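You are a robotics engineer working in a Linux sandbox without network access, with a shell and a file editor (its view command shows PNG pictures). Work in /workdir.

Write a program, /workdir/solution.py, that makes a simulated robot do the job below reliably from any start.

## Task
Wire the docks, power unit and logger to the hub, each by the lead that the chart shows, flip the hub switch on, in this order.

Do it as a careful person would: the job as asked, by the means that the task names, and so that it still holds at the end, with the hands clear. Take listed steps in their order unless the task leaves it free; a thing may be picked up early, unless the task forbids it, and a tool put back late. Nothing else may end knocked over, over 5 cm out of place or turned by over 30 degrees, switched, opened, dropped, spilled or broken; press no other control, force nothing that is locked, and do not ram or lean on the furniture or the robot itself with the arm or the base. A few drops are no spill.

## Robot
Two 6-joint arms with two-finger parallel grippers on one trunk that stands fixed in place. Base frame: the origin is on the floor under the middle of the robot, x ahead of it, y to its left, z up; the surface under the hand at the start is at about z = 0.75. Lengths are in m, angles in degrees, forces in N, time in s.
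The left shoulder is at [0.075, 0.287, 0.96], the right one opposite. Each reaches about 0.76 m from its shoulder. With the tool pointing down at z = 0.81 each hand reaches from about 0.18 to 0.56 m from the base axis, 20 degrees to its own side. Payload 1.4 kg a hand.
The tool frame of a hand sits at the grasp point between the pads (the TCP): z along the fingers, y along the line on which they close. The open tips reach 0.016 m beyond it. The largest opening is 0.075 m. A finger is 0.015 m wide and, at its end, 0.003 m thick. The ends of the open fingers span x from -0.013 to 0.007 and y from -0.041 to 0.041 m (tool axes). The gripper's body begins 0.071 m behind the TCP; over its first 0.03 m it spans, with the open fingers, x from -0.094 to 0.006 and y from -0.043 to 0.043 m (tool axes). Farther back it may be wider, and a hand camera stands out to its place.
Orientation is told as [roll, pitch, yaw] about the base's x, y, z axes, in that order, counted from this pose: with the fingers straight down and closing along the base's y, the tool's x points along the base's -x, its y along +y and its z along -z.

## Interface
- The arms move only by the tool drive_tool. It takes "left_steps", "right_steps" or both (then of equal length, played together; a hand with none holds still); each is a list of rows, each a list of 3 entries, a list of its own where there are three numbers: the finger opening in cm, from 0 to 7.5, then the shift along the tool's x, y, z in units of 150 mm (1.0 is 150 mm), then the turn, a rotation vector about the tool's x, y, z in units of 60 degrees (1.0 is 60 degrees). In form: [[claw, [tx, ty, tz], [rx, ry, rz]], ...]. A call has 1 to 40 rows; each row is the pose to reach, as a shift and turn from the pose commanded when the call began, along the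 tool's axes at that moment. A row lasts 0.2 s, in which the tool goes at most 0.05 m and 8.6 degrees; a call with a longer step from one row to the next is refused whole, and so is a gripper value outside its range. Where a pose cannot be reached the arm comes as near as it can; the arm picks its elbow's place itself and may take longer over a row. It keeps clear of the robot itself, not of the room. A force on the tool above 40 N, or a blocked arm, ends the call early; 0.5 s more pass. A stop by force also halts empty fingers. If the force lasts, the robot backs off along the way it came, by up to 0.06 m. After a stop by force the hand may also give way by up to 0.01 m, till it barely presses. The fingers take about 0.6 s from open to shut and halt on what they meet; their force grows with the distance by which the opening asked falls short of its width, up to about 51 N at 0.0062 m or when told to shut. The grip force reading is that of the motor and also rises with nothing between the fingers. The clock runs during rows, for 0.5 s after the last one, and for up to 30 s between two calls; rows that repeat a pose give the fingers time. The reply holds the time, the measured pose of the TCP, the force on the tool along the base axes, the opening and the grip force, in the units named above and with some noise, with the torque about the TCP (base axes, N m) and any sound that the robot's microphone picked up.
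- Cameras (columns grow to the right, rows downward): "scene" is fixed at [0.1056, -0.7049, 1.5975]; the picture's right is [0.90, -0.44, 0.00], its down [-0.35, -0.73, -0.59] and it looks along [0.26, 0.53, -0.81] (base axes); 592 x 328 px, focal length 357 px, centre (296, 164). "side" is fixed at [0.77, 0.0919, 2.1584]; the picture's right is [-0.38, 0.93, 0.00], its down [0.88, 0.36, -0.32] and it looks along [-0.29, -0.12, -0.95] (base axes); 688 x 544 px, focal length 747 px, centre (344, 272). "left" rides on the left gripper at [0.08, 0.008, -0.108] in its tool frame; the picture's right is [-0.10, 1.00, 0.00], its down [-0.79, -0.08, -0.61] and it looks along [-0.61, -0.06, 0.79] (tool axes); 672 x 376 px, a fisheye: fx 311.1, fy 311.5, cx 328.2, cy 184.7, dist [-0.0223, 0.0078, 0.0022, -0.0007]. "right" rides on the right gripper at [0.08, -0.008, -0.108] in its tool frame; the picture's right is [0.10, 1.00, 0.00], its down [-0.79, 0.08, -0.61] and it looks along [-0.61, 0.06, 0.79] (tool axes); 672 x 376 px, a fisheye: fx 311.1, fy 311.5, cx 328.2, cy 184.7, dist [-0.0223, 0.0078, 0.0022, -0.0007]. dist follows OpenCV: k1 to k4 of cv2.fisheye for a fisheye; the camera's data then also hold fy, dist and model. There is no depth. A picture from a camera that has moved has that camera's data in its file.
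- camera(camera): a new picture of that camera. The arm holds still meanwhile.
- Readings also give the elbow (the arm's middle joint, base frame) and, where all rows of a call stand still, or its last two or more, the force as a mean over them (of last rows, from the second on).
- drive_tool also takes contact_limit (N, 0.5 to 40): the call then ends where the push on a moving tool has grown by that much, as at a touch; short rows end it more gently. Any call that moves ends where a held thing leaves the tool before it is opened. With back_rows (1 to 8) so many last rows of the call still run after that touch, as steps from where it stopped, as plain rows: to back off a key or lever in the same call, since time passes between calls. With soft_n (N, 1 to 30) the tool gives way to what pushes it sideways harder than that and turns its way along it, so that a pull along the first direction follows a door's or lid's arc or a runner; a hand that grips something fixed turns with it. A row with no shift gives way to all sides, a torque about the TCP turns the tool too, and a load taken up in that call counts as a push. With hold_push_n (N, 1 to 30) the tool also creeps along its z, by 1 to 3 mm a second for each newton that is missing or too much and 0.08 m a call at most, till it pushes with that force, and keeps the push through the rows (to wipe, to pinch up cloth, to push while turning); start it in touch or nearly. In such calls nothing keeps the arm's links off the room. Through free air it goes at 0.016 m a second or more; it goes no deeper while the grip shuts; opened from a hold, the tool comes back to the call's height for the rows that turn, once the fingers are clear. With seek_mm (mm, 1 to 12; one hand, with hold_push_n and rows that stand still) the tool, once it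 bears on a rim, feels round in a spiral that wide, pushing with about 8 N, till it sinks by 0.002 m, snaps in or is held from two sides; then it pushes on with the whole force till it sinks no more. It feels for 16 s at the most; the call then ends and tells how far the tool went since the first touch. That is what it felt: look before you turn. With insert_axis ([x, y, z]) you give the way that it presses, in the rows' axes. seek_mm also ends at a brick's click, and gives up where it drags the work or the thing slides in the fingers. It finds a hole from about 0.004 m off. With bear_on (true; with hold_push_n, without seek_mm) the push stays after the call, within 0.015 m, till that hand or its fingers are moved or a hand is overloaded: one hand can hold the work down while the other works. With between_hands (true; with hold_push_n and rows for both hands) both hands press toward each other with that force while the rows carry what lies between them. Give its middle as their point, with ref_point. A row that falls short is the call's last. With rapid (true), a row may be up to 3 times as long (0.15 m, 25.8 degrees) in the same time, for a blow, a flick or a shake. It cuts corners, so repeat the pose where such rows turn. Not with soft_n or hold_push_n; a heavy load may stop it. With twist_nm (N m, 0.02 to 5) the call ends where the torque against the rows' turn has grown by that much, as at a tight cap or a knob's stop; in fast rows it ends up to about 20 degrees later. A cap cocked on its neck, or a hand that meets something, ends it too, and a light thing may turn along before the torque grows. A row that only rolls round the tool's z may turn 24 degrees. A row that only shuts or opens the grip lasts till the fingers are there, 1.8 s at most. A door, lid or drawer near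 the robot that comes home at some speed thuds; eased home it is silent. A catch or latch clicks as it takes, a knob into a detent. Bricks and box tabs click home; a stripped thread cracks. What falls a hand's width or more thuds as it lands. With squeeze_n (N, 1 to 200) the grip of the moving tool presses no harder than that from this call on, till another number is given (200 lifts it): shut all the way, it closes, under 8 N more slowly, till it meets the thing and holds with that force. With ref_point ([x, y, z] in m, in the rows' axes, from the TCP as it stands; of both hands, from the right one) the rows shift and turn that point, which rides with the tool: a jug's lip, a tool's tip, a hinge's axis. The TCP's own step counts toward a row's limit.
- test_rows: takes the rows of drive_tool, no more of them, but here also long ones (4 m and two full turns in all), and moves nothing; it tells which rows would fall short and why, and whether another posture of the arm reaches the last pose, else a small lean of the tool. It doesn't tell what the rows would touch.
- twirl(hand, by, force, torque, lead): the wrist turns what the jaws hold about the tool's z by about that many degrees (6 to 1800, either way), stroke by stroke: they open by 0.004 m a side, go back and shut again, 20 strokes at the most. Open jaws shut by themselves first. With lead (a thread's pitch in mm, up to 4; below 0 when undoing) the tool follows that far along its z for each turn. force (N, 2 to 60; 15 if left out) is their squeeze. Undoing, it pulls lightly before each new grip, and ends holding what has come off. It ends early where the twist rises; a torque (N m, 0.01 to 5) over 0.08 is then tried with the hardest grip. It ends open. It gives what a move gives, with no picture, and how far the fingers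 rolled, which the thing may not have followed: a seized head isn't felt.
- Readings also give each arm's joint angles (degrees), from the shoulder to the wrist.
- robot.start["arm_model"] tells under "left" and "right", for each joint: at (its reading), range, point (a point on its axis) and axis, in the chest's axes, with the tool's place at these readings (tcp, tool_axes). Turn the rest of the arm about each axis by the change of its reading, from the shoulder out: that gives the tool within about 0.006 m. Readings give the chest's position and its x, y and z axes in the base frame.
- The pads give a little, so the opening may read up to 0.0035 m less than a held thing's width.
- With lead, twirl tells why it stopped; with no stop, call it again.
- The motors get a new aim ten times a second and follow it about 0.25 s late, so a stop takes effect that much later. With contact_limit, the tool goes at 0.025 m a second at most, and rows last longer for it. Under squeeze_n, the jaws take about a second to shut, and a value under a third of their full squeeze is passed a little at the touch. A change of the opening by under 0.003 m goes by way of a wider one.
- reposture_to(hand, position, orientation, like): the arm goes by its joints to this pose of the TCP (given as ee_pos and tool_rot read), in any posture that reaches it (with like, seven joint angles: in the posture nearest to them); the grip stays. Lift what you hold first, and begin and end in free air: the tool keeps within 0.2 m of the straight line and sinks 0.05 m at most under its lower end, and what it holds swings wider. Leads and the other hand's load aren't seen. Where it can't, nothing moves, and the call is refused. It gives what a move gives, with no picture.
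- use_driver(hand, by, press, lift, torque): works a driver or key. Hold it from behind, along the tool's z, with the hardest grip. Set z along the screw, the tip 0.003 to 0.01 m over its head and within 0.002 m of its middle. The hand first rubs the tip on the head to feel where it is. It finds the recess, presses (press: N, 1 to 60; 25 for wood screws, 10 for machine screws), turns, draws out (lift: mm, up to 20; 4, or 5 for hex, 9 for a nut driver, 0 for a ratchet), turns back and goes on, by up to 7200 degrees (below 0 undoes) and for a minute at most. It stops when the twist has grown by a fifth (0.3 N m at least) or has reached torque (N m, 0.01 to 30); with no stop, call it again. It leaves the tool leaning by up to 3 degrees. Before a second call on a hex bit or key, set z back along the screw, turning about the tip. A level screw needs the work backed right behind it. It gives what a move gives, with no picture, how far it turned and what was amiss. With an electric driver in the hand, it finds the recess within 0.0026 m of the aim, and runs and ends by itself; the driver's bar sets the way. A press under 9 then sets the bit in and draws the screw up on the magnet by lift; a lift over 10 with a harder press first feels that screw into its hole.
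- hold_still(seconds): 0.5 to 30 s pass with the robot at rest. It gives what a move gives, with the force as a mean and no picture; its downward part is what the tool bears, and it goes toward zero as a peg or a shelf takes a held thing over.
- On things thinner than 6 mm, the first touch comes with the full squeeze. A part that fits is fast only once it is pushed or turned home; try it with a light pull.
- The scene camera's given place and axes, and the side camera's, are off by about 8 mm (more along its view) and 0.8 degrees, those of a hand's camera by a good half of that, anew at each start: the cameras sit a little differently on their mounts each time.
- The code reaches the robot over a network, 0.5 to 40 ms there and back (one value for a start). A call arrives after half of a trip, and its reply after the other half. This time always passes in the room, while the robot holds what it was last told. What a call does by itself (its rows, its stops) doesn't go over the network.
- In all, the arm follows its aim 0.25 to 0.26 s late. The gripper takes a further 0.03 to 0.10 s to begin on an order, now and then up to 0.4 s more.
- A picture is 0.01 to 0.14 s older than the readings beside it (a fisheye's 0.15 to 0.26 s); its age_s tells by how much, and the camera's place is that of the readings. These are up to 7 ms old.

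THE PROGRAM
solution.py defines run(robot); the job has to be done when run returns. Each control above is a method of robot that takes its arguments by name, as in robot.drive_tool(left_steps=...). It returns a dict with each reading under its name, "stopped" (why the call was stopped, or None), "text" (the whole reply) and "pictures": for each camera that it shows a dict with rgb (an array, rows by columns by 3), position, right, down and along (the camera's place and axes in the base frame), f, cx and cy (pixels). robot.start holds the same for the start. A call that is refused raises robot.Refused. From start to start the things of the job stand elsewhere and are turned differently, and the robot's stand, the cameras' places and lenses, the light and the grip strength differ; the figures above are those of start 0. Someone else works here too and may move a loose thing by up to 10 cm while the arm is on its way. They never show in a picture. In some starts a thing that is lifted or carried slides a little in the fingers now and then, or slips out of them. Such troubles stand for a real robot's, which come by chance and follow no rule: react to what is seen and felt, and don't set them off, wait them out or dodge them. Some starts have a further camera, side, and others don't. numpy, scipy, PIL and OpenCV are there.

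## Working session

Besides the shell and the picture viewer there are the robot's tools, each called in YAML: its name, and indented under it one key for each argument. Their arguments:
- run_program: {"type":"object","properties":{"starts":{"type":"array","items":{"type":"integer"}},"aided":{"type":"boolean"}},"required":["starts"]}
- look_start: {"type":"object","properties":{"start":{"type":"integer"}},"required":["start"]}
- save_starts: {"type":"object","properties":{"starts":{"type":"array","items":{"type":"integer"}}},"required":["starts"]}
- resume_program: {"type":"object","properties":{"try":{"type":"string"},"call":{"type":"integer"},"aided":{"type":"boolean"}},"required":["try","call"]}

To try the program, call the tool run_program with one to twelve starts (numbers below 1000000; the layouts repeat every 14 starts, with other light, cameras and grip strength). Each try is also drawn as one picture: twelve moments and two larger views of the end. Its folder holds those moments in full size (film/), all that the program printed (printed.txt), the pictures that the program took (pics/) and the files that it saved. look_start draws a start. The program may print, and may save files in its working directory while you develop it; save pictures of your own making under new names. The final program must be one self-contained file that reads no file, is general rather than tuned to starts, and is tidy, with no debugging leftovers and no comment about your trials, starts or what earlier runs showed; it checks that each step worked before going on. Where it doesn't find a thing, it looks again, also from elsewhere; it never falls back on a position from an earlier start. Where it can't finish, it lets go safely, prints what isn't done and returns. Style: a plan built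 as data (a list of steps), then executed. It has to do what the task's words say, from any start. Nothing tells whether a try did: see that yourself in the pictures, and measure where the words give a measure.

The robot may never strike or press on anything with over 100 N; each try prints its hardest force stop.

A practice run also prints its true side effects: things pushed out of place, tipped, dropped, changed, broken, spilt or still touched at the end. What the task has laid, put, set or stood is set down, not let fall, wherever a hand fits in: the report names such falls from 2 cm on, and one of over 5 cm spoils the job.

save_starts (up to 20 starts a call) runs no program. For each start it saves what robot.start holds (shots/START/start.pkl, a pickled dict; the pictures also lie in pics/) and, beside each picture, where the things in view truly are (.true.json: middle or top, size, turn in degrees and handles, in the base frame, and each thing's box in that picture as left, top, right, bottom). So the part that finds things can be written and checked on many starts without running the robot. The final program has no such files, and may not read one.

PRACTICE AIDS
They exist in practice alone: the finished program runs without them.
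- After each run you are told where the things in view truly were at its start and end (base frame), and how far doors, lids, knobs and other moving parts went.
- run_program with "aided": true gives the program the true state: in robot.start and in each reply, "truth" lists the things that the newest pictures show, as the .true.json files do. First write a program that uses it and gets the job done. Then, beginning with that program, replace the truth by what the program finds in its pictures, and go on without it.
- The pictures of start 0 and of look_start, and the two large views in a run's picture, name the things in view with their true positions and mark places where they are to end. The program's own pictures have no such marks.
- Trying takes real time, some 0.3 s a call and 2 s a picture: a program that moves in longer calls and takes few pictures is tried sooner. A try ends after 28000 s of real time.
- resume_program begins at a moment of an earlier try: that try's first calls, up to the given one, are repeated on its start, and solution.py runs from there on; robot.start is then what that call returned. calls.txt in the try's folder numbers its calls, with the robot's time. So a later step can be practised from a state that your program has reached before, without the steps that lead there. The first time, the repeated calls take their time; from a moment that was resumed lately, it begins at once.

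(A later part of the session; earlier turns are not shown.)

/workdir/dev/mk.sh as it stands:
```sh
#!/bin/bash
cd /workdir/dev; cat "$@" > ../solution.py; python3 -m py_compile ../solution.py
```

View /workdir/view/a.png

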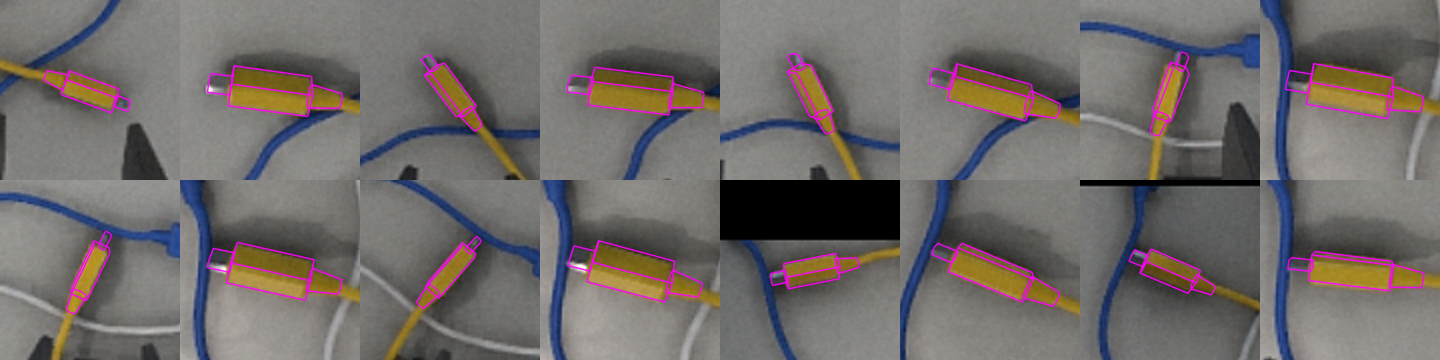

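```bash
cd /workdir; ls; wc -l src/*; cat src/mk.sh; cat src/g_job.py
```

```text
__pycache__
bak
dev
old
pics
runs
shots
solution.py
src
start0
view
   208 src/a_geom.py
   118 src/b_picture.py
   130 src/c_bench.py
   210 src/d_plug.py
    98 src/dbg.py
   465 src/e_arm.py
   322 src/f_plan.py
   609 src/g_job.py
     3 src/mk.sh
  2163 total
#!/bin/bash
# mk.sh 'args of develop'
cd /workdir/src; (cat [a-z]_*.py dbg.py; echo "def run(robot):"; echo "    ${2:-pass}"; echo "    develop(robot,$1)") > ../solution.py; python3 -m py_compile ../solution.py
# ---------------------------------------------------------------- the job

LEARNING_POSES = [(-0.09, 0.06, 0.18, 0, 12), (-0.04, 0.12, 0.13, -20, 10), (-0.05, 0.1, 0.1, 0, 30),
                  (-0.03, 0.05, 0.09, -40, 35), (0, 0.1, 0.1, -70, 25), (-0.02, 0.05, 0.1, 20, 35),
                  (-0.12, 0.05, 0.12, -10, 15)]
FLEX = 0.00035  # how far the arm yields unseen for each newton that it presses with
SWEEPS = [None, None, X, Y, -X]  # for each try at a socket: the way along which the tip first pushes leads aside
PAD_GIVE = 0.001
LEAST_FILL = {**dict.fromkeys(DOCK_Y, 0.2), "black": 0.5, "white": -0.45}
LEAST_SHARPNESS = 0.41


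def from_above(sights):
    return -6 * sights[:, 2]


def pinched(plug, pose, gap):
    """Where the pads bring a plug that was at this pose in the hand, and which of its axes they close along."""
    near_metal = (pose.inv() @ PAD)[2] > -0.01  # there a gap that fits the wrong side means that only the metal is held
    misfit = np.abs(gap + PAD_GIVE - plug.size) + (np.abs(pose.R[1, :2]) < 0.45) * (1 if near_metal else 0.0003)
    if misfit.min() > 0.0018:
        raise Trouble(f"the fingers are {1000 * gap:.1f} mm apart, which does not fit the plug")
    side, along = misfit.argmin(), unit(pose.z * [1, 0, 1])
    across = np.copysign(1, pose.R[1, side]) * Y
    return Pose.from_axes(pose @ MIDDLE * [1, 0, 1] + BODY / 2 * along, np.cross(across, along) if side else across, along), side


class Job:
    """The steps of the plan.

    ends lists the plugs that belong into sockets so far. seated holds, for each socket that is done,
    its load and the plug's pose.
    """

    def __init__(self, robot):
        self.rig, self.planner = Rig(robot), None
        self.arms, self.ends, self.seated, self.arches = self.rig.arms, [], {}, {}

    @property
    def holder(self):
        return next((arm for arm in self.arms.values() if arm.load), None)

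    def calibrate(self):
        """Lets each hand find the devices from many sides, which tells where the hand truly is."""
        for arm in self.arms.values():
            arm.rest()
        for hand, arm in self.arms.items():
            side, pictures = SIDE[hand], []
            arm.model.terms[18:21] = arm.other.model.terms[18:21]
            for x, y, z, yaw, lean in LEARNING_POSES:
                arm.travel(Pose([x, side * y, z], tool_axes(side * yaw, lean)))
                pictures.append(arm.look())
                note(hand, pictures[-1].quality, tw(pictures[-1].pose.minus(pictures[-1].guess)))  #D
            for y in (0.05, 0.3):
                arm.travel(arm.viewpoint(np.array([-0.16, side * y, 0]), 0.3, from_above, alone=True)[1])
                pictures.append(arm.look())
            if len(arm.model.sightings) < 4:
                raise Trouble(f"the {hand} camera did not find the devices")
            arm.model.learn_tips(pictures, arm.gap)
            note(hand, len(arm.model.sightings), mm(arm.model.terms[:3]), np.degrees(arm.model.terms[3:12]).round(1), mm(arm.model.terms[18:21]))  #D
            arm.opening = 0.025
            arm.rest()
        self.planner = Planner(self.rig)

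    def look_at(self, target, distance, liking):
        options = [(*arm.viewpoint(target, distance, liking, alone=True), arm) for arm in self.arms.values()]
        _, tool, arm = min(options, key=lambda option: option[0] + 0.5 * option[2].resting)
        if tool is None:
            raise Trouble("no hand can get a view of that place")
        arm.other.rest()
        arm.travel(tool)
        return arm.look()

    def find(self, load, leniency):
        """Looks for the loose plug, first where it is expected; returns its pose and pictures of it."""
        places = [spot for spot in SURVEY if not load.fast or norm(spot - load.far) < CORD + 0.05]
        for spot in [load.spot, *sorted(places, key=lambda spot: norm(spot - load.spot))]:
            above = self.look_at(spot, 0.3, from_above)
            found = search_plugs(load.plug, load.colour, [above], load.may_lie_at, 4)
            note('search', load.colour, mm(spot), above.quality, [(round(s), mm(p @ MIDDLE).round().tolist()) for s, p in found])  #D
            for score, guess in found[:2]:
                if score > (8 if load.colour == "white" else 20) and load.may_lie_at(guess @ MIDDLE):
                    pose, pictures = self.inspect(load, guess, above, leniency)
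                    if pictures:
                        return pose, [above, *pictures]
                    load.strike(guess @ MIDDLE, 2)
                    load.strike(pose @ MIDDLE, 3)
        load.strikes = NOWHERE
        raise Lost(f"the {load.colour} lead's {load.plug.name} plug was not found")

    def trace(self, load, pose, pictures):
        """Notes the course of a lead that stands in a socket and has its loose plug at this pose."""
        if load.fast:
            self.rig.lead = trace_lead(slack_lead(pose @ CORD_END, -pose.z, load.far, Z), load.colour, pictures)[3:]

    def inspect(self, load, pose, above, leniency):
        """Takes a close look at what may be the plug. Returns its pose, and two pictures if it is."""
        ray, pictures = unit(pose @ MIDDLE - above.pose.p), [above]
        kinds = (USB_A, USB_C) if load.colour in DOCK_Y and not load.fast else (load.plug,)
        least_fill = LEAST_FILL[load.colour] - 3 * leniency
        pose = pose.shifted(ray * max((pose @ MIDDLE)[2] - 0.015, 0) / max(-ray[2], 0.3))
        self.trace(load, pose, pictures)

        def framed(picture):
            return picture.sees(picture.project(pose @ (1.3 * load.plug.corners)), norm(pose.p - picture.pose.p)).mean() > 0.9

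        def aslant(sights):
            apart = sum(np.minimum(degrees_between(sights, pose.p - picture.pose.p), 40) / 12 for picture in pictures)
            steep = np.minimum(-sights[:, 2], 0.65 if pictures else 1)
            return apart + 5 * steep - 1.5 * np.abs(sights @ pose.z) - np.maximum(sights[:, 1], 0)

        def along_ray(spots):
            return load.may_lie_at(spots) & (norm(np.cross(spots - above.pose.p, ray)) < 0.025)

        for _ in range(3):
            pictures = [picture for picture in pictures if framed(picture)][-1:]
            pictures.append(self.look_at(pose @ MIDDLE, 0.2, aslant))
            starts = [pose] + [pose for _, pose in search_plugs(load.plug, load.colour, pictures, along_ray, 1)]
            views = [View(picture, load.colour, starts[-1] @ MIDDLE) for picture in pictures]
            fits = [(*fit_resting(plug, views, starts), plug) for plug in kinds]
            pose, _, plug = max(fits, key=lambda fit: fit[1])
            fill, sharpness = np.transpose([view.agreement(plug, pose) for view in views])
            note('inspect', plug.name, desc(pose), [round(f[1]) for f in fits], np.round([fill, sharpness], 2).T.tolist(), pictures[-1].quality)  #D
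            show('inspect', views, plug, pose, starts[-1])  #D
            if not load.may_lie_at(pose @ MIDDLE):
                break
            if framed(pictures[-1]) and (fill[-1] < least_fill or sharpness[-1] < LEAST_SHARPNESS - leniency):
                break
            if sum(map(framed, pictures)) == 2 and fill[0] > least_fill - 0.4 and sharpness[0] > LEAST_SHARPNESS - 0.07 - leniency:
                return pose, pictures if plug is load.plug else None
        return pose, None

    def pick(self, load, leniency):
        plug = load.plug
        pose, pictures = self.find(load, leniency)
        load.twist, load.far = 0.0, load.far if load.fast else None
        load.follow(pose)
        load.socket = max(load.sockets, key=lambda socket: norm(SOCKETS[socket] - load.far))
        self.trace(load, pose, pictures)
        move = self.planner.plan(load, pose, pictures=pictures[1:])
        if not move:
            raise Lost(f"the {load.colour} plug lies where no hand can take it")
        arm, grip = move["arm"], pose.inv() @ move["tool"]
        arm.other.rest()
        arm.opening = move["width"] + move["play"]
        arm.travel(above_table(move["tool"], arm.opening).backed(STAND_OFF))
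        arm.failures.append((arm.model.joints(move["tool"]), 25))
        load.strike(pose @ MIDDLE, 1)
        views = [View(picture, load.colour, pose @ MIDDLE, slack=slack)
                 for picture, slack in zip([*pictures[1:], arm.look()], (0.0015, 0.001, 0.0003))]
        pose = fit_plug(plug, views, pose, [0.0015, 0.0015, 0.0015, 4, 4, 8], resting(plug))[0]
        fill, sharpness = views[-1].agreement(plug, pose)
        note('pregrasp', desc(pose), np.round([fill, sharpness], 2), 'grip slant', degrees_between(grip.z, Z).round(), mm(grip @ PAD), mm(arm.opening), 'roll', np.degrees(np.arcsin((pose @ grip).y[2])).round())  #D
        show('pregrasp', views, plug, pose, pose)  #D
        if fill < LEAST_FILL[load.colour] - 0.5 or sharpness < LEAST_SHARPNESS - 0.1 - leniency:
            raise Trouble(f"the {load.colour} plug is no longer where it was")
        wide, tool = (above_table(pose @ grip, opening) for opening in (arm.opening, move["width"] + SNUG))
        arm.settle(wide.backed(0.015), 0.0015, tries=3)
        arm.settle(wide.backed(0.004), 0.0015, 0.5, tries=1)
        if norm(wide.p - tool.p) > 0.0008:
            arm.drive([arm.model.joints(wide) + arm.sag])
            arm.grip(move["width"] + SNUG)
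        if (tool @ FINGERTIP)[2] < 0.008:
            arm.drive([arm.pressing(tool.backed(-0.002), FINGERTIP, -force * Z) + arm.sag for force in (0, 1, 2)])
        else:
            arm.settle(tool, shake=0.5, tries=1)
        note('at grasp', tw(arm.pose.minus(tool)))  #D
        gap = arm.grip(0)
        note('gap', mm(gap))  #D
        load.pose, arm.load = pinched(plug, tool.inv() @ pose, gap)[0], load
        load.doubt, load.strikes = 2, load.strikes[:-1]
        arm.failures.pop()
        arm.slide(tool.backed(STAND_OFF))

    def measure(self, arm):
        """Finds how the plug sits in the hand, by both hands' cameras, and returns their pictures."""
        load, pictures = arm.load, [arm.look(), arm.other.look()]
        guess, side = pinched(load.plug, load.pose, arm.gap)
        views = [View(picture, load.colour, guess @ MIDDLE, pictures[0].tool, slack, in_hand=True)
                 for picture, slack in zip(pictures, (0.0003, 0.0013))]
        loose, fits = np.arange(3) != side, []
        for start, doubt, handicap in ((guess, load.doubt, 0), (guess, 6, 15), (guess, 6, 15), (guess @ END_FOR_END, 4, 25)):
            spread = np.concatenate([np.where(loose, 0.0008 * doubt, 0.0004), np.where(loose, 1.5, 3 * doubt)])
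            pose, score = fit_plug(load.plug, views, start, spread)
            fits.append((score - handicap, pose))
        pose = max(fits, key=lambda fit: fit[0])[1]
        agreement = np.array([view.agreement(load.plug, pose) for view in views])  #D
        note('measure', arm.hand, mm(arm.gap), mm(pose @ MIDDLE - load.pose @ MIDDLE), np.degrees(pose.minus(load.pose)[3:]).round(1), 'slant', degrees_between(pose.z, Z).round(), [round(f[0]) for f in fits], agreement.round(2).tolist(), [p.quality for p in pictures], *[mm(p.pose.p - p.guess.p) for p in pictures])  #D
        show('measure', views, load.plug, pose, guess)  #D
        load.pose, load.doubt = pose, 1.3
        return pictures

    def hand_over(self, giver, step):
        load, taker, grips = giver.load, giver.other, step["grips"]
        plug, width = load.plug, float(grip_gap(load.plug, grips[0]))
        tool = step["place"] @ load.pose.inv()
        if giver.nearness(giver.model.joints(tool)) > 1 + giver.nearness(giver.model.joints(tool), alone=True):
            taker.rest()
        giver.travel(tool)
        taker.opening = width + PLAY
        taker.travel((giver.pose @ load.pose @ grips[step["station"]]).backed(STAND_OFF))
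        before = load.pose
        own, seen = self.measure(giver)
        if before.angle_to(load.pose) > 25:
            raise Trouble(f"the {load.colour} plug has turned in the fingers")
        pose = own.tool @ load.pose
        views = [View(picture, load.colour, pose @ MIDDLE, slack=slack, in_hand=True)
                 for picture, slack in ((own, 0.001), (seen, 0.0001))]
        pose = fit_plug(plug, views, pose, [0.001, 0.001, 0.001, 1, 1, 1])[0]
        costs = squeeze(hands_apart(plug, load.pose.inv(), grips)) + step["onward"]
        note('handover', costs.round(1), step['station'])  #D
        if not costs.min() < step["onward"][step["station"]] + 12:
            raise Trouble("there is no room on the plug for the other hand")
        grip = grips[costs.argmin()]
        tool = taker.pose @ seen.tool.inv() @ pose @ grip
        taker.failures.append((taker.model.joints(tool), 25))
        taker.settle(tool.backed(0.025), 0.0012, tries=3)
        taker.settle(tool, 0.001, 0.5, tries=2)
        glance(self.rig, 'meet')  #D
        taken = pinched(plug, grip.inv(), taker.grip(0))[0]
        note('taken', mm(taker.gap), tw(taker.pose.minus(tool)))  #D
        taker.failures.pop()
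        leaving = giver.pose.backed(STAND_OFF)
        load.pose, load.doubt, giver.load, taker.load = taken, 2, None, load
        giver.grip(giver.gap + PLAY)
        giver.slide(leaving)
        self.measure(taker)

    def in_plain_view(self, colour, points, sights):
        """For each line of sight, the share of the points that are not hidden and have nothing of this colour behind them."""
        alike = self.rig.boxes[[colour in paints for paints in self.rig.paints]]
        return 1 - np.mean([hidden(point - 0.012 * sights, point - sights, self.rig.boxes)
                            | hidden(point + 0.015 * sights, point + sights, alike) for point in points], 0)

    def watch(self, arm, seat, sights):
        """Lets the other hand look at the plug over its socket, along a new line of sight that is added to sights."""
        load, watcher = arm.load, arm.other
        points = seat.p + (load.plug.tip[2] + np.array([[0.002], [0.014], [0.026]])) * Z
        leads = np.vstack([self.rig.lead[6:], self.rig.cords])

        def sideways(lines):
            stale = sum(np.exp(-(degrees_between(lines, sight) / 25) ** 2) for sight in sights)
            crossed = np.exp(-(degrees_between(lines[:, None], points[1] - leads).min(1) / 12) ** 2)
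            return (4 * np.minimum(np.abs(lines @ arm.pose.y), 0.8) - 4 * np.maximum(-lines[:, 2] - 0.6, 0)
                    + 3 * self.in_plain_view(load.colour, points, lines) - 2 * stale - crossed)

        cost, tool = watcher.viewpoint(points[1], 0.225, sideways, alone=False)
< truncated lines 273-329 >
...rue)
            note('press' if way is straight else 'wiggle', mm(arm.pose @ tip - tool @ tip), 'snap' in said, arm.reading('force'))  #D
            for force in (10, 14, 18, 22):
                if "snap" in said or "blocked" in said or (tool @ tip - arm.pose @ tip)[2] < 0.0012 + FLEX * (force - 4):
                    break
                said = arm.drive([pushing(arm.load.plug.tip[2], force)] * 2, pressing=True)
                note('home', force, mm(arm.pose @ tip - tool @ tip), 'snap' in said, arm.reading('force'))  #D
            if "snap" in said:
                return True
        keep = arm.load.pose; self.measure(arm); arm.load.pose = keep  #D
        arm.load.doubt = 2
        arm.drive(straight[1::-1])
        return False

    def let_go(self, arm, seat):
        load = arm.load
        load.follow(seat)
        self.seated[load.socket], arm.load = (load, seat), None
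        if load.fast:
            self.arches[load.colour], self.rig.lead = self.rig.lead[::2], NOWHERE
        self.note_obstacles()
        arm.drive([arm.q + arm.sag] * 2)
        leaving = arm.pose.backed(STAND_OFF)
        arm.grip(arm.gap + 0.01)
        arm.slide(leaving)
        show('seated', [View(a.look(), load.colour, seat.p) for a in (arm, arm.other)], load.plug, seat, seat)  #D
        glance(self.rig, 'done')  #D

    def note_obstacles(self):
        rig, plugs = self.rig, self.seated.values()
        rig.boxes = np.vstack([FIXTURES] + [[*seat.p[:2] - load.plug.size / 2, 0, *seat.p[:2] + load.plug.size / 2, seat.p[2] - CORD_END[2]]
                                            for load, seat in plugs])
        rig.paints = FIXTURE_PAINT + [[load.colour] for load, _ in plugs]
        rig.cords = np.vstack([NOWHERE, *self.arches.values()])

    def forget(self, socket):
        """Notes that this socket is empty again."""
        self.arches.pop(self.seated.pop(socket)[0].colour, None)
        self.note_obstacles()

    def unplug(self, socket):
        """Takes a plug out of its socket again, in a grip with which it can be put back, and returns it as a load."""
        (seated, seat), grips = self.seated[socket], self.planner.grips
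        plug, load = seated.plug, Load(self.rig, seated.colour, seated.plug, [socket])
        costs = {arm: self.planner.seating(arm, plug, seat, grips) + weakness(plug, grips) for arm in self.arms.values()}
        arm = min(costs, key=lambda arm: costs[arm].min())
        if not np.isfinite(costs[arm].min()):
            raise Trouble(f"no hand can take the plug in the socket {socket}")
        grip = grips[np.unravel_index(costs[arm].argmin(), costs[arm].shape)]
        tool = seat @ grip
        note('unplug', socket, arm.hand, round(costs[arm].min(), 1))  #D
        arm.other.rest()
        arm.opening = float(grip_gap(plug, grip)) + PLAY
        arm.travel(tool.backed(STAND_OFF))
        arm.failures.append((arm.model.joints(tool), 25))
        arm.look()
        arm.settle(tool.backed(0.025), 0.0012, tries=3)
        arm.settle(tool, 0.001, 0.5, tries=2)
        pinched(plug, grip.inv(), arm.grip(0))
        arm.drive([arm.pressing(tool.shifted(height * Z), PAD, force * Z) + arm.sag
                   for height, force in ((0.001, 3), (0.003, 6), (0.006, 8), (0.012, 8), (0.025, 6), (0.04, 0))])
        glance(self.rig, 'unplugged')  #D
        load.pose, arm.load = pinched(plug, grip.inv(), arm.gap)[0], load
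        arm.failures.pop()
        self.rig.popped = False
        self.forget(socket)
        load.far = seated.far
        return load

    def lay_out(self, arm):
        """Lifts the lead until it hangs, so that its far end comes down in the open, well away from the socket."""
        load, socket = arm.load, SOCKETS[arm.load.socket]
        aside = np.sqrt(0.24 ** 2 - (socket[0] + 0.14) ** 2)
        far = min((np.array([-0.14, socket[1] + side * aside, 0]) for side in (1, -1)),
                  key=lambda far: norm(far - load.far) + (abs(far[1]) > 0.33))
        turns = Rotation.random(4000, random_state=RANDOM).as_matrix()
        plugs = Pose(far + 0.3 * Z + 0.06 * turns[..., 2], turns)
        tools = plugs @ load.pose.inv()
        costs = (self.planner.hold_cost(arm, tools) + 3 * np.maximum(-plugs.z[:, 2], 0) + 2 * tools.z[:, 2]
                 - 2 * plugs.z @ unit(socket - far) + 0.005 * np.abs(arm.model.joints(tools) - arm.q).max(-1))
        note('lay out', mm(load.far), mm(far), round(costs.min(), 1), plugs.z[costs.argmin()].round(2))  #D
        if np.isfinite(costs.min()):
            arm.other.rest()
            arm.travel(tools[costs.argmin()])
            self.rig.call("hold_still", seconds=1.5)
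            glance(self.rig, 'hanging')  #D
            load.far, load.twist = far, 0.0

    def lay_down(self, arm):
        """Sets the plug down on the table in front of the hub."""
        load, count = arm.load, 3000
        tools = Pose(RANDOM.uniform([-0.17, -0.3, 0], [-0.09, 0.3, 0], (count, 3)),
                     tool_axes(RANDOM.uniform(-180, 180, count), RANDOM.uniform(-35, 50, count)))
        tools = above_table(tools.shifted((0.003 - (tools @ load.pose @ load.plug.corners)[..., 2].min(1))[:, None] * Z), arm.gap + PLAY)
        plugs = tools @ load.pose
        costs = (self.planner.hold_cost_near(arm, tools, arm.gap + PLAY) + load.strain(plugs.shifted(0.04 * Z))
                 + 3 * np.abs(plugs.z[:, 2]) + 2 * dot(plugs.z, unit(load.far - plugs.p)) + 5 * norm(tools.p - arm.pose.p))
        tool = tools[costs.argmin()]
        note('lay down', desc(plugs[costs.argmin()]), round(costs.min(), 1))  #D
        if not np.isfinite(costs.min()):
            raise Trouble(f"there is no place to set the {load.colour} plug down")
        arm.other.rest()
        arm.travel(tool.backed(STAND_OFF))
        arm.slide(tool)
        arm.load = None
        arm.grip(arm.gap + PLAY)
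        arm.slide(tool.backed(STAND_OFF))

    def get_clear(self):
        """After trouble: opens the empty hands, and takes both away from what they are near."""
        for arm in sorted(self.arms.values(), key=lambda arm: arm.load is not None):
            if arm.load and arm.grip(0) < 0.001:
                arm.load = None
            if not arm.load and arm.opening < arm.gap + 0.005:
                arm.grip(min(max(arm.gap + PLAY, 0.02), OPEN))
            ways = [arm.pose.backed(0.05), arm.pose.shifted(0.04 * Z), arm.pose.backed(0.02)][bool(arm.load):]
            for way in ways if arm.nearness(arm.q) > 3 else []:
                with suppress(Trouble):
                    if arm.model.room(way) > 1:
                        arm.slide(way)
                        break

    def empty_hands(self):
        """Sets down what a hand holds."""
        for _ in range(3):
            self.get_clear()
            with suppress(Trouble):
                return self.holder and self.lay_down(self.holder)

    def plug_in(self, load):
        """Brings one end of a lead into its socket, trying again after trouble."""
        moves = picks = searches = 0
        for _ in range(24):
            try:
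                if not self.holder:
                    moves, picks = 0, picks + 1
                    if picks > 5:
                        break
                    self.pick(load, 0.05 * searches)
                    way = load.far - SOCKETS[load.socket]
                    if not load.fast and (load.handled or norm(way) < 0.17 or way[0] > 0):
                        self.lay_out(self.holder)
                    load.handled = True
                arm, moves = self.holder, moves + 1
                fits = np.abs(arm.gap + PAD_GIVE - load.plug.size).min() < 0.0018
                move = fits and moves < 7 and self.planner.plan(load, arm.pose @ load.pose, arm)
                if not move:
                    self.lay_down(arm)
                elif move["passes"]:
                    self.hand_over(arm, move["passes"][0])
                else:
                    self.insert(arm, move["seat"])
            except Trouble as trouble:
                note('TROUBLE', trouble)  #D
                glance(self.rig, 'trouble')  #D
                self.get_clear()
                searches += isinstance(trouble, Lost)
            if load.socket in self.seated:
                return
            if searches > (not load.fast):
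                break
        raise Trouble(f"the {load.colour} plug did not get into the socket {load.socket}")

    def is_seated(self, socket):
        """Whether a plug is seen in this socket."""
        (load, seat), seen, sharpness = self.seated[socket], [], []
        points = seat.p + np.array([[0.004], [0.014], [0.024]]) * Z

        def plainly(sights):
            stale = sum(np.exp(-(degrees_between(sights, sight) / 25) ** 2) for sight in seen)
            return 4 * self.in_plain_view(load.colour, points, sights) - 5 * np.maximum(-sights[:, 2] - 0.6, 0) - 3 * stale

        for enough in (0.55, 0.5, 0.45):
            picture = self.look_at(points[1], 0.22, plainly)
            seen.append(points[1] - picture.pose.p)
            sharpness.append(View(picture, load.colour, points[1] + 0.02 * unit(-seen[-1])).agreement(load.plug, seat)[1])
            note('seated?', socket, np.round(sharpness, 2))  #D
            if np.mean(sharpness) > enough - 0.08 * (load.colour == "white"):
                return True
        return False

    def check_plugs(self):
        """If a plug was heard to come out, finds which one."""
        for socket in list(self.seated)[::-1] if self.rig.popped else []:
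            if not self.is_seated(socket):
                self.forget(socket)
                break
        self.rig.popped = False

    def next_load(self, undone, stuck):
        """The plug to see to next. When stuck, that is the lead's other one, even if it is in its socket."""
        ends = [end for end in undone if end[0] == undone[0][0]]
        colour, plug, _ = ends[-stuck]
        load = Load(self.rig, colour, plug, [socket for _, kind, socket in ends if kind is plug])
        for socket, (mate, seat) in self.seated.items():
            if mate.colour == colour and stuck:
                load = self.unplug(socket)
                self.lay_out(self.holder)
                return load
            if mate.colour == colour:
                load.spot, load.far, load.fast = (SOCKETS[load.socket] if mate.fast else mate.far) * [1, 1, 0], seat @ CORD_END, True
        load.handled = stuck
        return load

    def wire(self, colour, *ends):
        """Joins two sockets by a lead, and puts back any plug that comes out meanwhile."""
        self.ends += [(colour, plug, socket) for plug, socket in ends]
        stuck = False
        for _ in range(12):
            try:
                self.check_plugs()
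                undone = [end for end in self.ends if end[2] not in self.seated]
                if not undone:
                    return
                note('-----', *[getattr(a, 'name', a) for a in undone[0]], stuck)  #D
                self.plug_in(self.next_load(undone, stuck))
                stuck = False
                for arm in self.arms.values():
                    arm.failures.clear()
                save_state(self)  #D
            except Trouble as trouble:
                note('STUCK', trouble)  #D
                stuck = True
                self.empty_hands()
                if self.holder:
                    break
        raise Trouble(f"the {colour} lead could not be wired")

    def find_knob(self):
        """The middle of the top of the switch's knob, as it is seen."""
        picture = self.look_at(KNOB_TOP, 0.2, lambda sights: 4 * sights @ [0.5, 0, -0.85])
        spots = KNOB_TOP + 0.001 * np.array([[x, y, 0] for x in range(-14, 15) for y in range(-4, 5)])
        inside = RANDOM.uniform([-0.0065, -0.007, -0.013], [0.0065, 0.007, 0], (400, 3))
        match = picture.sample(picture.project(spots[:, None] + inside), picture.likeness("orange")).mean(1)
        note('knob', mm(spots[match.argmax()]), match.max().round(2), picture.quality)  #D
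        if match.max() < 0.4:
            raise Trouble("the switch was not seen")
        return spots[match.argmax()]

    def slide_knob(self, knob, force):
        """Takes the knob between two fingers and slides it to ON."""
        turns = tool_axes(RANDOM.uniform(-12, 12, 300), RANDOM.uniform(25, 50, 300))
        tools, opening = Pose(knob + 0.001 * Z - turns @ PAD, turns), KNOB[4] - KNOB[1] + 0.01
        costs = {arm: self.planner.hold_cost_near(arm, tools, opening) + np.abs(tools.y[:, 0]) * 20
                 + arm.crowding(arm.model.joints(tools.shifted(KNOB_TRAVEL * X))) for arm in self.arms.values()}
        arm = min(costs, key=lambda arm: costs[arm].min())
        tool = tools[costs[arm].argmin()]
        note('slide', arm.hand, costs[arm].min().round(1), tool.z.round(2))  #D
        if not np.isfinite(costs[arm].min()):
            raise Trouble("no hand can get at the switch")
        arm.other.rest()
        arm.opening = opening
        arm.travel(tool.backed(STAND_OFF))
        arm.settle(tool.backed(0.02), 0.0015, tries=3)
        arm.settle(tool, 0.0015, 0.5, tries=2)
        if arm.grip(0) < 0.008:
            raise Trouble("the fingers missed the switch")
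        said = arm.drive([arm.pressing(tool.shifted(share * KNOB_TRAVEL * X), PAD, share ** 0.5 * force * X) + arm.sag
                          for share in (0.1, 0.25, 0.4, 0.55, 0.7, 0.85, 1, 1)], pressing=True)
        note('slid', mm(arm.gap), tw(arm.pose.minus(tool)), arm.reading('force'))  #D
        glance(self.rig, 'switch')  #D
        arm.drive([arm.q + arm.sag] * 2)
        leaving = arm.pose.backed(STAND_OFF)
        arm.grip(opening)
        arm.slide(leaving)

    def switch_on(self):
        for force in (5, 8, 11, 11, 14, None):
            try:
                knob = self.find_knob()
                if knob[0] > KNOB_TOP[0] + 0.3 * KNOB_TRAVEL:
                    return
                if force:
                    self.slide_knob(knob, force)
            except Trouble as trouble:
                note('TROUBLE', trouble)  #D
                self.get_clear()
        raise Trouble("the switch did not go to ON")

    def withdraw(self):
        """Takes both hands, empty, out of the way."""
        self.empty_hands()
        for arm in self.arms.values():
            for _ in range(3):
                with suppress(Trouble):
                    arm.rest()


PLAN = [
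    ("calibrate",),
    ("wire", "yellow", (USB_A, "2"), (USB_C, "yellow dock")),
    ("wire", "green", (USB_A, "3"), (USB_C, "green dock")),
    ("wire", "red", (USB_A, "1"), (USB_C, "red dock")),
    ("wire", "blue", (USB_A, "4"), (USB_C, "blue dock")),
    ("wire", "black", (BARREL, "POWER"), (BARREL, "power unit")),
    ("wire", "white", (USB_B, "DATA"), (USB_B, "logger")),
    ("switch_on",),
    ("withdraw",),
]


def run(robot):
    job = Job(robot)
    for step, *arguments in PLAN:
        getattr(job, step)(*arguments)
```

```bash
cd /workdir; sed -n 268,332p src/g_job.py; cat src/c_bench.py
```

```text
            if self.planner.seating(arm, load.plug, seat, Pose.join([load.pose.inv()])) > 12:
                raise Trouble(f"the {load.colour} plug has turned in the fingers")
            arm.settle(tool.shifted(0.012 * Z), point=tip, tries=1)
        return tool, tip

    def insert(self, arm, seat):
        load, sights = arm.load, []
        tool = seat.backed(load.plug.tip[2]) @ load.pose.inv()
        descent = arm.model.joints(tool.shifted([0.05 * Z, 0 * Z]))
        if (arm.nearness(descent) - arm.nearness(descent, alone=True)).max() > 1:
            arm.other.rest()
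        arm.travel(tool.shifted(0.045 * Z))
        arm.settle(tool.shifted(0.012 * Z), tries=1)
        for attempt, sweep in enumerate(SWEEPS):
            if attempt % 2 == 0:
                self.watch(arm, seat, sights)
            tool, tip = self.aim_at(arm, seat, sights)
            if sweep is not None:
                way = tool.shifted([0.012 * (Z - sweep), 0.002 * Z - 0.012 * sweep, 0.002 * Z + 0.012 * sweep])
                arm.drive(arm.model.joints(way) + arm.sag, 0.006)
            if self.press(arm, tool, tip):
                return self.let_go(arm, seat)
            arm.settle(tool.shifted(0.01 * Z), point=tip, tries=1)
        arm.failures.append((arm.q, 25))
        raise Trouble(f"the {load.colour} plug did not go into the socket {load.socket}")

    def press(self, arm, tool, tip):
        """Presses the plug's tip down from this pose, if need be feeling round for the socket. Returns whether it snapped in."""
        def pushing(depth, force, aside=0 * X):
            return arm.pressing(tool.shifted(0.004 * aside - depth * Z), tip, 1.5 * aside - force * Z) + arm.sag

        straight = [pushing(depth, force) for depth, force in ((0, 0), (0.002, 0), (0.003, 1), (0.004, 2))]
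        radii = np.concatenate([np.linspace(0.3, 1.1, 17), [0.6, 0.3]])
        spiral = about(Z, RANDOM.uniform(0, 360) + 51.0 * np.arange(len(radii))) @ X * radii[:, None]
        arm.settle(tool.shifted(0.003 * Z), 0.0007, point=tip)
        for way in (straight, [pushing(0.004, 2, aside) for aside in spiral]):
            said = arm.drive(way + [pushing(0.005, 4), pushing(0.006, 6)], pressing=True)
            note('press' if way is straight else 'wiggle', mm(arm.pose @ tip - tool @ tip), 'snap' in said, arm.reading('force'))  #D
            for force in (10, 14, 18, 22):
                if "snap" in said or "blocked" in said or (tool @ tip - arm.pose @ tip)[2] < 0.0012 + FLEX * (force - 4):
                    break
                said = arm.drive([pushing(arm.load.plug.tip[2], force)] * 2, pressing=True)
                note('home', force, mm(arm.pose @ tip - tool @ tip), 'snap' in said, arm.reading('force'))  #D
            if "snap" in said:
                return True
        keep = arm.load.pose; self.measure(arm); arm.load.pose = keep  #D
        arm.load.doubt = 2
        arm.drive(straight[1::-1])
        return False

    def let_go(self, arm, seat):
        load = arm.load
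        load.follow(seat)
        self.seated[load.socket], arm.load = (load, seat), None
        if load.fast:
            self.arches[load.colour], self.rig.lead = self.rig.lead[::2], NOWHERE
        self.note_obstacles()
        arm.drive([arm.q + arm.sag] * 2)
        leaving = arm.pose.backed(STAND_OFF)
        arm.grip(arm.gap + 0.01)
        arm.slide(leaving)
        show('seated', [View(a.look(), load.colour, seat.p) for a in (arm, arm.other)], load.plug, seat, seat)  #D
        glance(self.rig, 'done')  #D

    def note_obstacles(self):
# ---------------------------------------------------------------- the devices
# The bench frame lies on the table under the middle of the hub's row of sockets, with x
# toward the docks. The devices are screwed down in one set; where it stands is found by sight.

WORK_AREA = np.array([0.46, -0.07, 0.75])  # in the base frame: the search for the bench begins here
BEVEL = 0.0015
DOCK_Y = {"red": 0.15, "yellow": 0.05, "green": -0.05, "blue": -0.15}
UNIT_Y = {"power unit": 0.2755, "logger": -0.2755}
PORT_Y = {"POWER": 0.085, "1": 0.051, "2": 0.017, "3": -0.017, "4": -0.051, "DATA": -0.085}
HUB_TOP, DEVICE_TOP = 0.0267, 0.0255
HOUSINGS = np.array([[-0.0375, -0.1297, 0, 0.0239, 0.1297, HUB_TOP]]
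                    + [[0.0554, y - 0.037, 0, 0.0935, y + 0.037, DEVICE_TOP] for y in DOCK_Y.values()]
                    + [[-0.0033, y - 0.038, 0, 0.1054, y + 0.038, DEVICE_TOP] for y in UNIT_Y.values()])
MICE = np.array([[0.097, y - 0.037, 0, 0.212, y + 0.037, 0.045] for y in DOCK_Y.values()])
DEVICES = np.vstack([HOUSINGS, MICE])
SOCKETS = {**{name: np.array([0, y, HUB_TOP]) for name, y in PORT_Y.items()},
           **{name + " dock": np.array([0.0755, y, DEVICE_TOP]) for name, y in DOCK_Y.items()},
           **{name: np.array([0.0225, y, DEVICE_TOP]) for name, y in UNIT_Y.items()}}
HOUSING_PAINT = ["black", *DOCK_Y, "white", "white"]
KNOB = np.array([-0.018, -0.122, 0, 0.012, -0.108, 0.041])
KNOB_TOP, KNOB_TRAVEL = np.array([-0.0025, -0.115, 0.041]), 0.019  # half way between OFF and ON, which is toward the docks
CHART = np.array([0.21, -0.22, 0, 0.4, 0.22, 0.3])
SHADE = np.array([-0.042, -0.135, 0, 0.06, 0.135, 0.001]), np.array([0.03, -0.19, 0, 0.21, 0.19, 0.001])
MAINS_CORDS = np.array([[0.105, y - 0.016, 0, 0.16, y + 0.016, 0.015] for y in UNIT_Y.values()])
FIXTURES = np.vstack([DEVICES, KNOB, CHART, *SHADE, MAINS_CORDS])
FIXTURE_PAINT = ([[paint] for paint in HOUSING_PAINT] + [[paint, "white", "black"] for paint in DOCK_Y]
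                 + [["red", "yellow"], list(PAINT)] + [["black"]] * 4)


def housing_edges():
    """Short pieces of the housings' edges: middle, half length, both faces' normals, weight."""
    pieces = []

    def add(start, end, first, second, weight):
        start, end = (np.array(p) - BEVEL * (first + second) for p in (start, end))
        trim = 0.004 * unit(end - start)
        start, end = start + trim, end - trim
        count = max(1, round(norm(end - start) / 0.018))
        for k in range(count):
            step = (end - start) / count
            pieces.append([*(start + step * (k + 0.5)), *step / 2, *first, *second, weight])

    for (x0, y0, _, x1, y1, top), paint in zip(HOUSINGS, HOUSING_PAINT):
        add((x0, y0, 0), (x0, y1, 0), -Z, -X, 0.3)
        for x, ahead in ((x0, -X), (x1, X)):
            add((x, y0, top), (x, y1, top), Z, ahead, 1)
        for y, aside in ((y0, -Y), (y1, Y)):
            add((x0, y, top), (x1, y, top), Z, aside, 1)
            add((x0, y, 0), (x0, y, top), aside, -X, 1)
            if paint not in DOCK_Y:
                add((x1, y, 0), (x1, y, top), aside, X, 1)
    return np.array(pieces)


EDGES = housing_edges()


def hidden(points, eye, boxes):
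    """Which points these boxes hide from the eye."""
    ray = (eye - points)[:, None] + 1e-9
    a, b = (boxes[:, :3] + 0.002 - points[:, None]) / ray, (boxes[:, 3:] - 0.002 - points[:, None]) / ray
    enter, leave = np.minimum(a, b).max(-1), np.maximum(a, b).min(-1)
    return ((leave > enter) & (leave > 0)).any(1)


def visible_edges(picture):
    middle, half, first, second = np.split(EDGES[:, :12], 4, 1)
    view = unit(picture.pose.p - middle)
    facing = np.column_stack([(view * first).sum(1), (view * second).sum(1)])
    crease = facing.min(1) > 0
    out = unit(np.cross(half, view))
    out *= np.sign((out * (first + second)).sum(1))[:, None]
    out[crease] = unit(first + second)[crease]
    points = middle + BEVEL * out
    runs = picture.project(points[:, None] + half[:, None] * np.linspace(-0.8, 0.8, 7)[:, None])
    along = runs[:, -1] - runs[:, 0]
    keep = ((facing.max(1) > 0) & (np.abs(facing).min(1) > 0.12) & ~hidden(points, picture.pose.p, DEVICES)
            & (norm(along) > 3) & picture.sees(runs, norm(points - picture.pose.p)[:, None]).all(1))
    weight = EDGES[:, 12] * np.where(crease, 0.6, 1)
    return points[keep], runs[keep], unit(along[keep] @ [[0, 1], [-1, 0]]), weight[keep]


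def fit_camera(picture, guess, doubt, reaches):
    """Moves the camera until the housings' edges fall on the picture's.

    guess and doubt are its pose and covariance beforehand. Returns how many pieces agree, what
    share of those in view they are, and the information matrix of what was seen.
    """
    prior = np.linalg.inv(doubt)
    for reach in reaches:
        points, runs, normals, weight = visible_edges(picture)
        if len(points) < 8:
            return 0, 0.0, np.zeros((6, 6))
        offsets, strength = picture.edge_offsets(runs, normals, reach)
        found = runs[:, 3] + normals * offsets[:, None]
        weight = weight * np.minimum(strength / 0.12, 1) * (strength > 0.04)

        def misfit(pose):
            return ((picture.project(points, pose) - found) * normals).sum(1)

        for scale in np.array([0.6, 0.6, 0.3, 0.3]) * reach:
            miss = misfit(picture.pose)
            moved = picture.pose.nudged(1e-5 * np.eye(6)).inv() @ points
            slope = (dot(picture.project(moved, Pose()) - found, normals) - miss).T / 1e-5
            w = weight / (scale * (1 + (miss / scale) ** 2)) ** 2
            information = slope.T @ (slope * w[:, None])
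            pull = slope.T @ (w * miss) + prior @ picture.pose.minus(guess)
            picture.pose = picture.pose.nudged(-np.linalg.solve(information + prior, pull))
    agree = int(((np.abs(misfit(picture.pose)) < 0.8) & (weight > 0)).sum())
    return agree, agree / len(points), information


def match_bench(picture, doubt):
    """Moves the camera until the housings' tops fall on their colours; returns how well they do."""
    shares = np.array([[a, b, 1] for a in (0.1, 0.5, 0.9) for b in np.linspace(0.05, 0.95, 6)])
    points = (HOUSINGS[:, None, :3] + shares * (HOUSINGS[:, None, 3:] - HOUSINGS[:, None, :3])).reshape(-1, 3)
    tints = np.repeat([TINT[paint] for paint in HOUSING_PAINT], len(shares), 0)
    tones = hues(picture.log)
    tones -= np.median(tones[::2, ::2][picture.depth > 5], 0)

    def score(twists, _):
        pixels = picture.project(picture.pose.nudged(twists).inv() @ points, Pose())
        match = np.minimum(dot(picture.sample(pixels, tones), tints) / dot(tints, tints), 0.8) - 0.3
        return 3 * (match * picture.sees(pixels)).sum(-1)

    twist, best = anneal(score, doubt, 14, first=20000)
    picture.pose = picture.pose.nudged(twist)
    return best
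```

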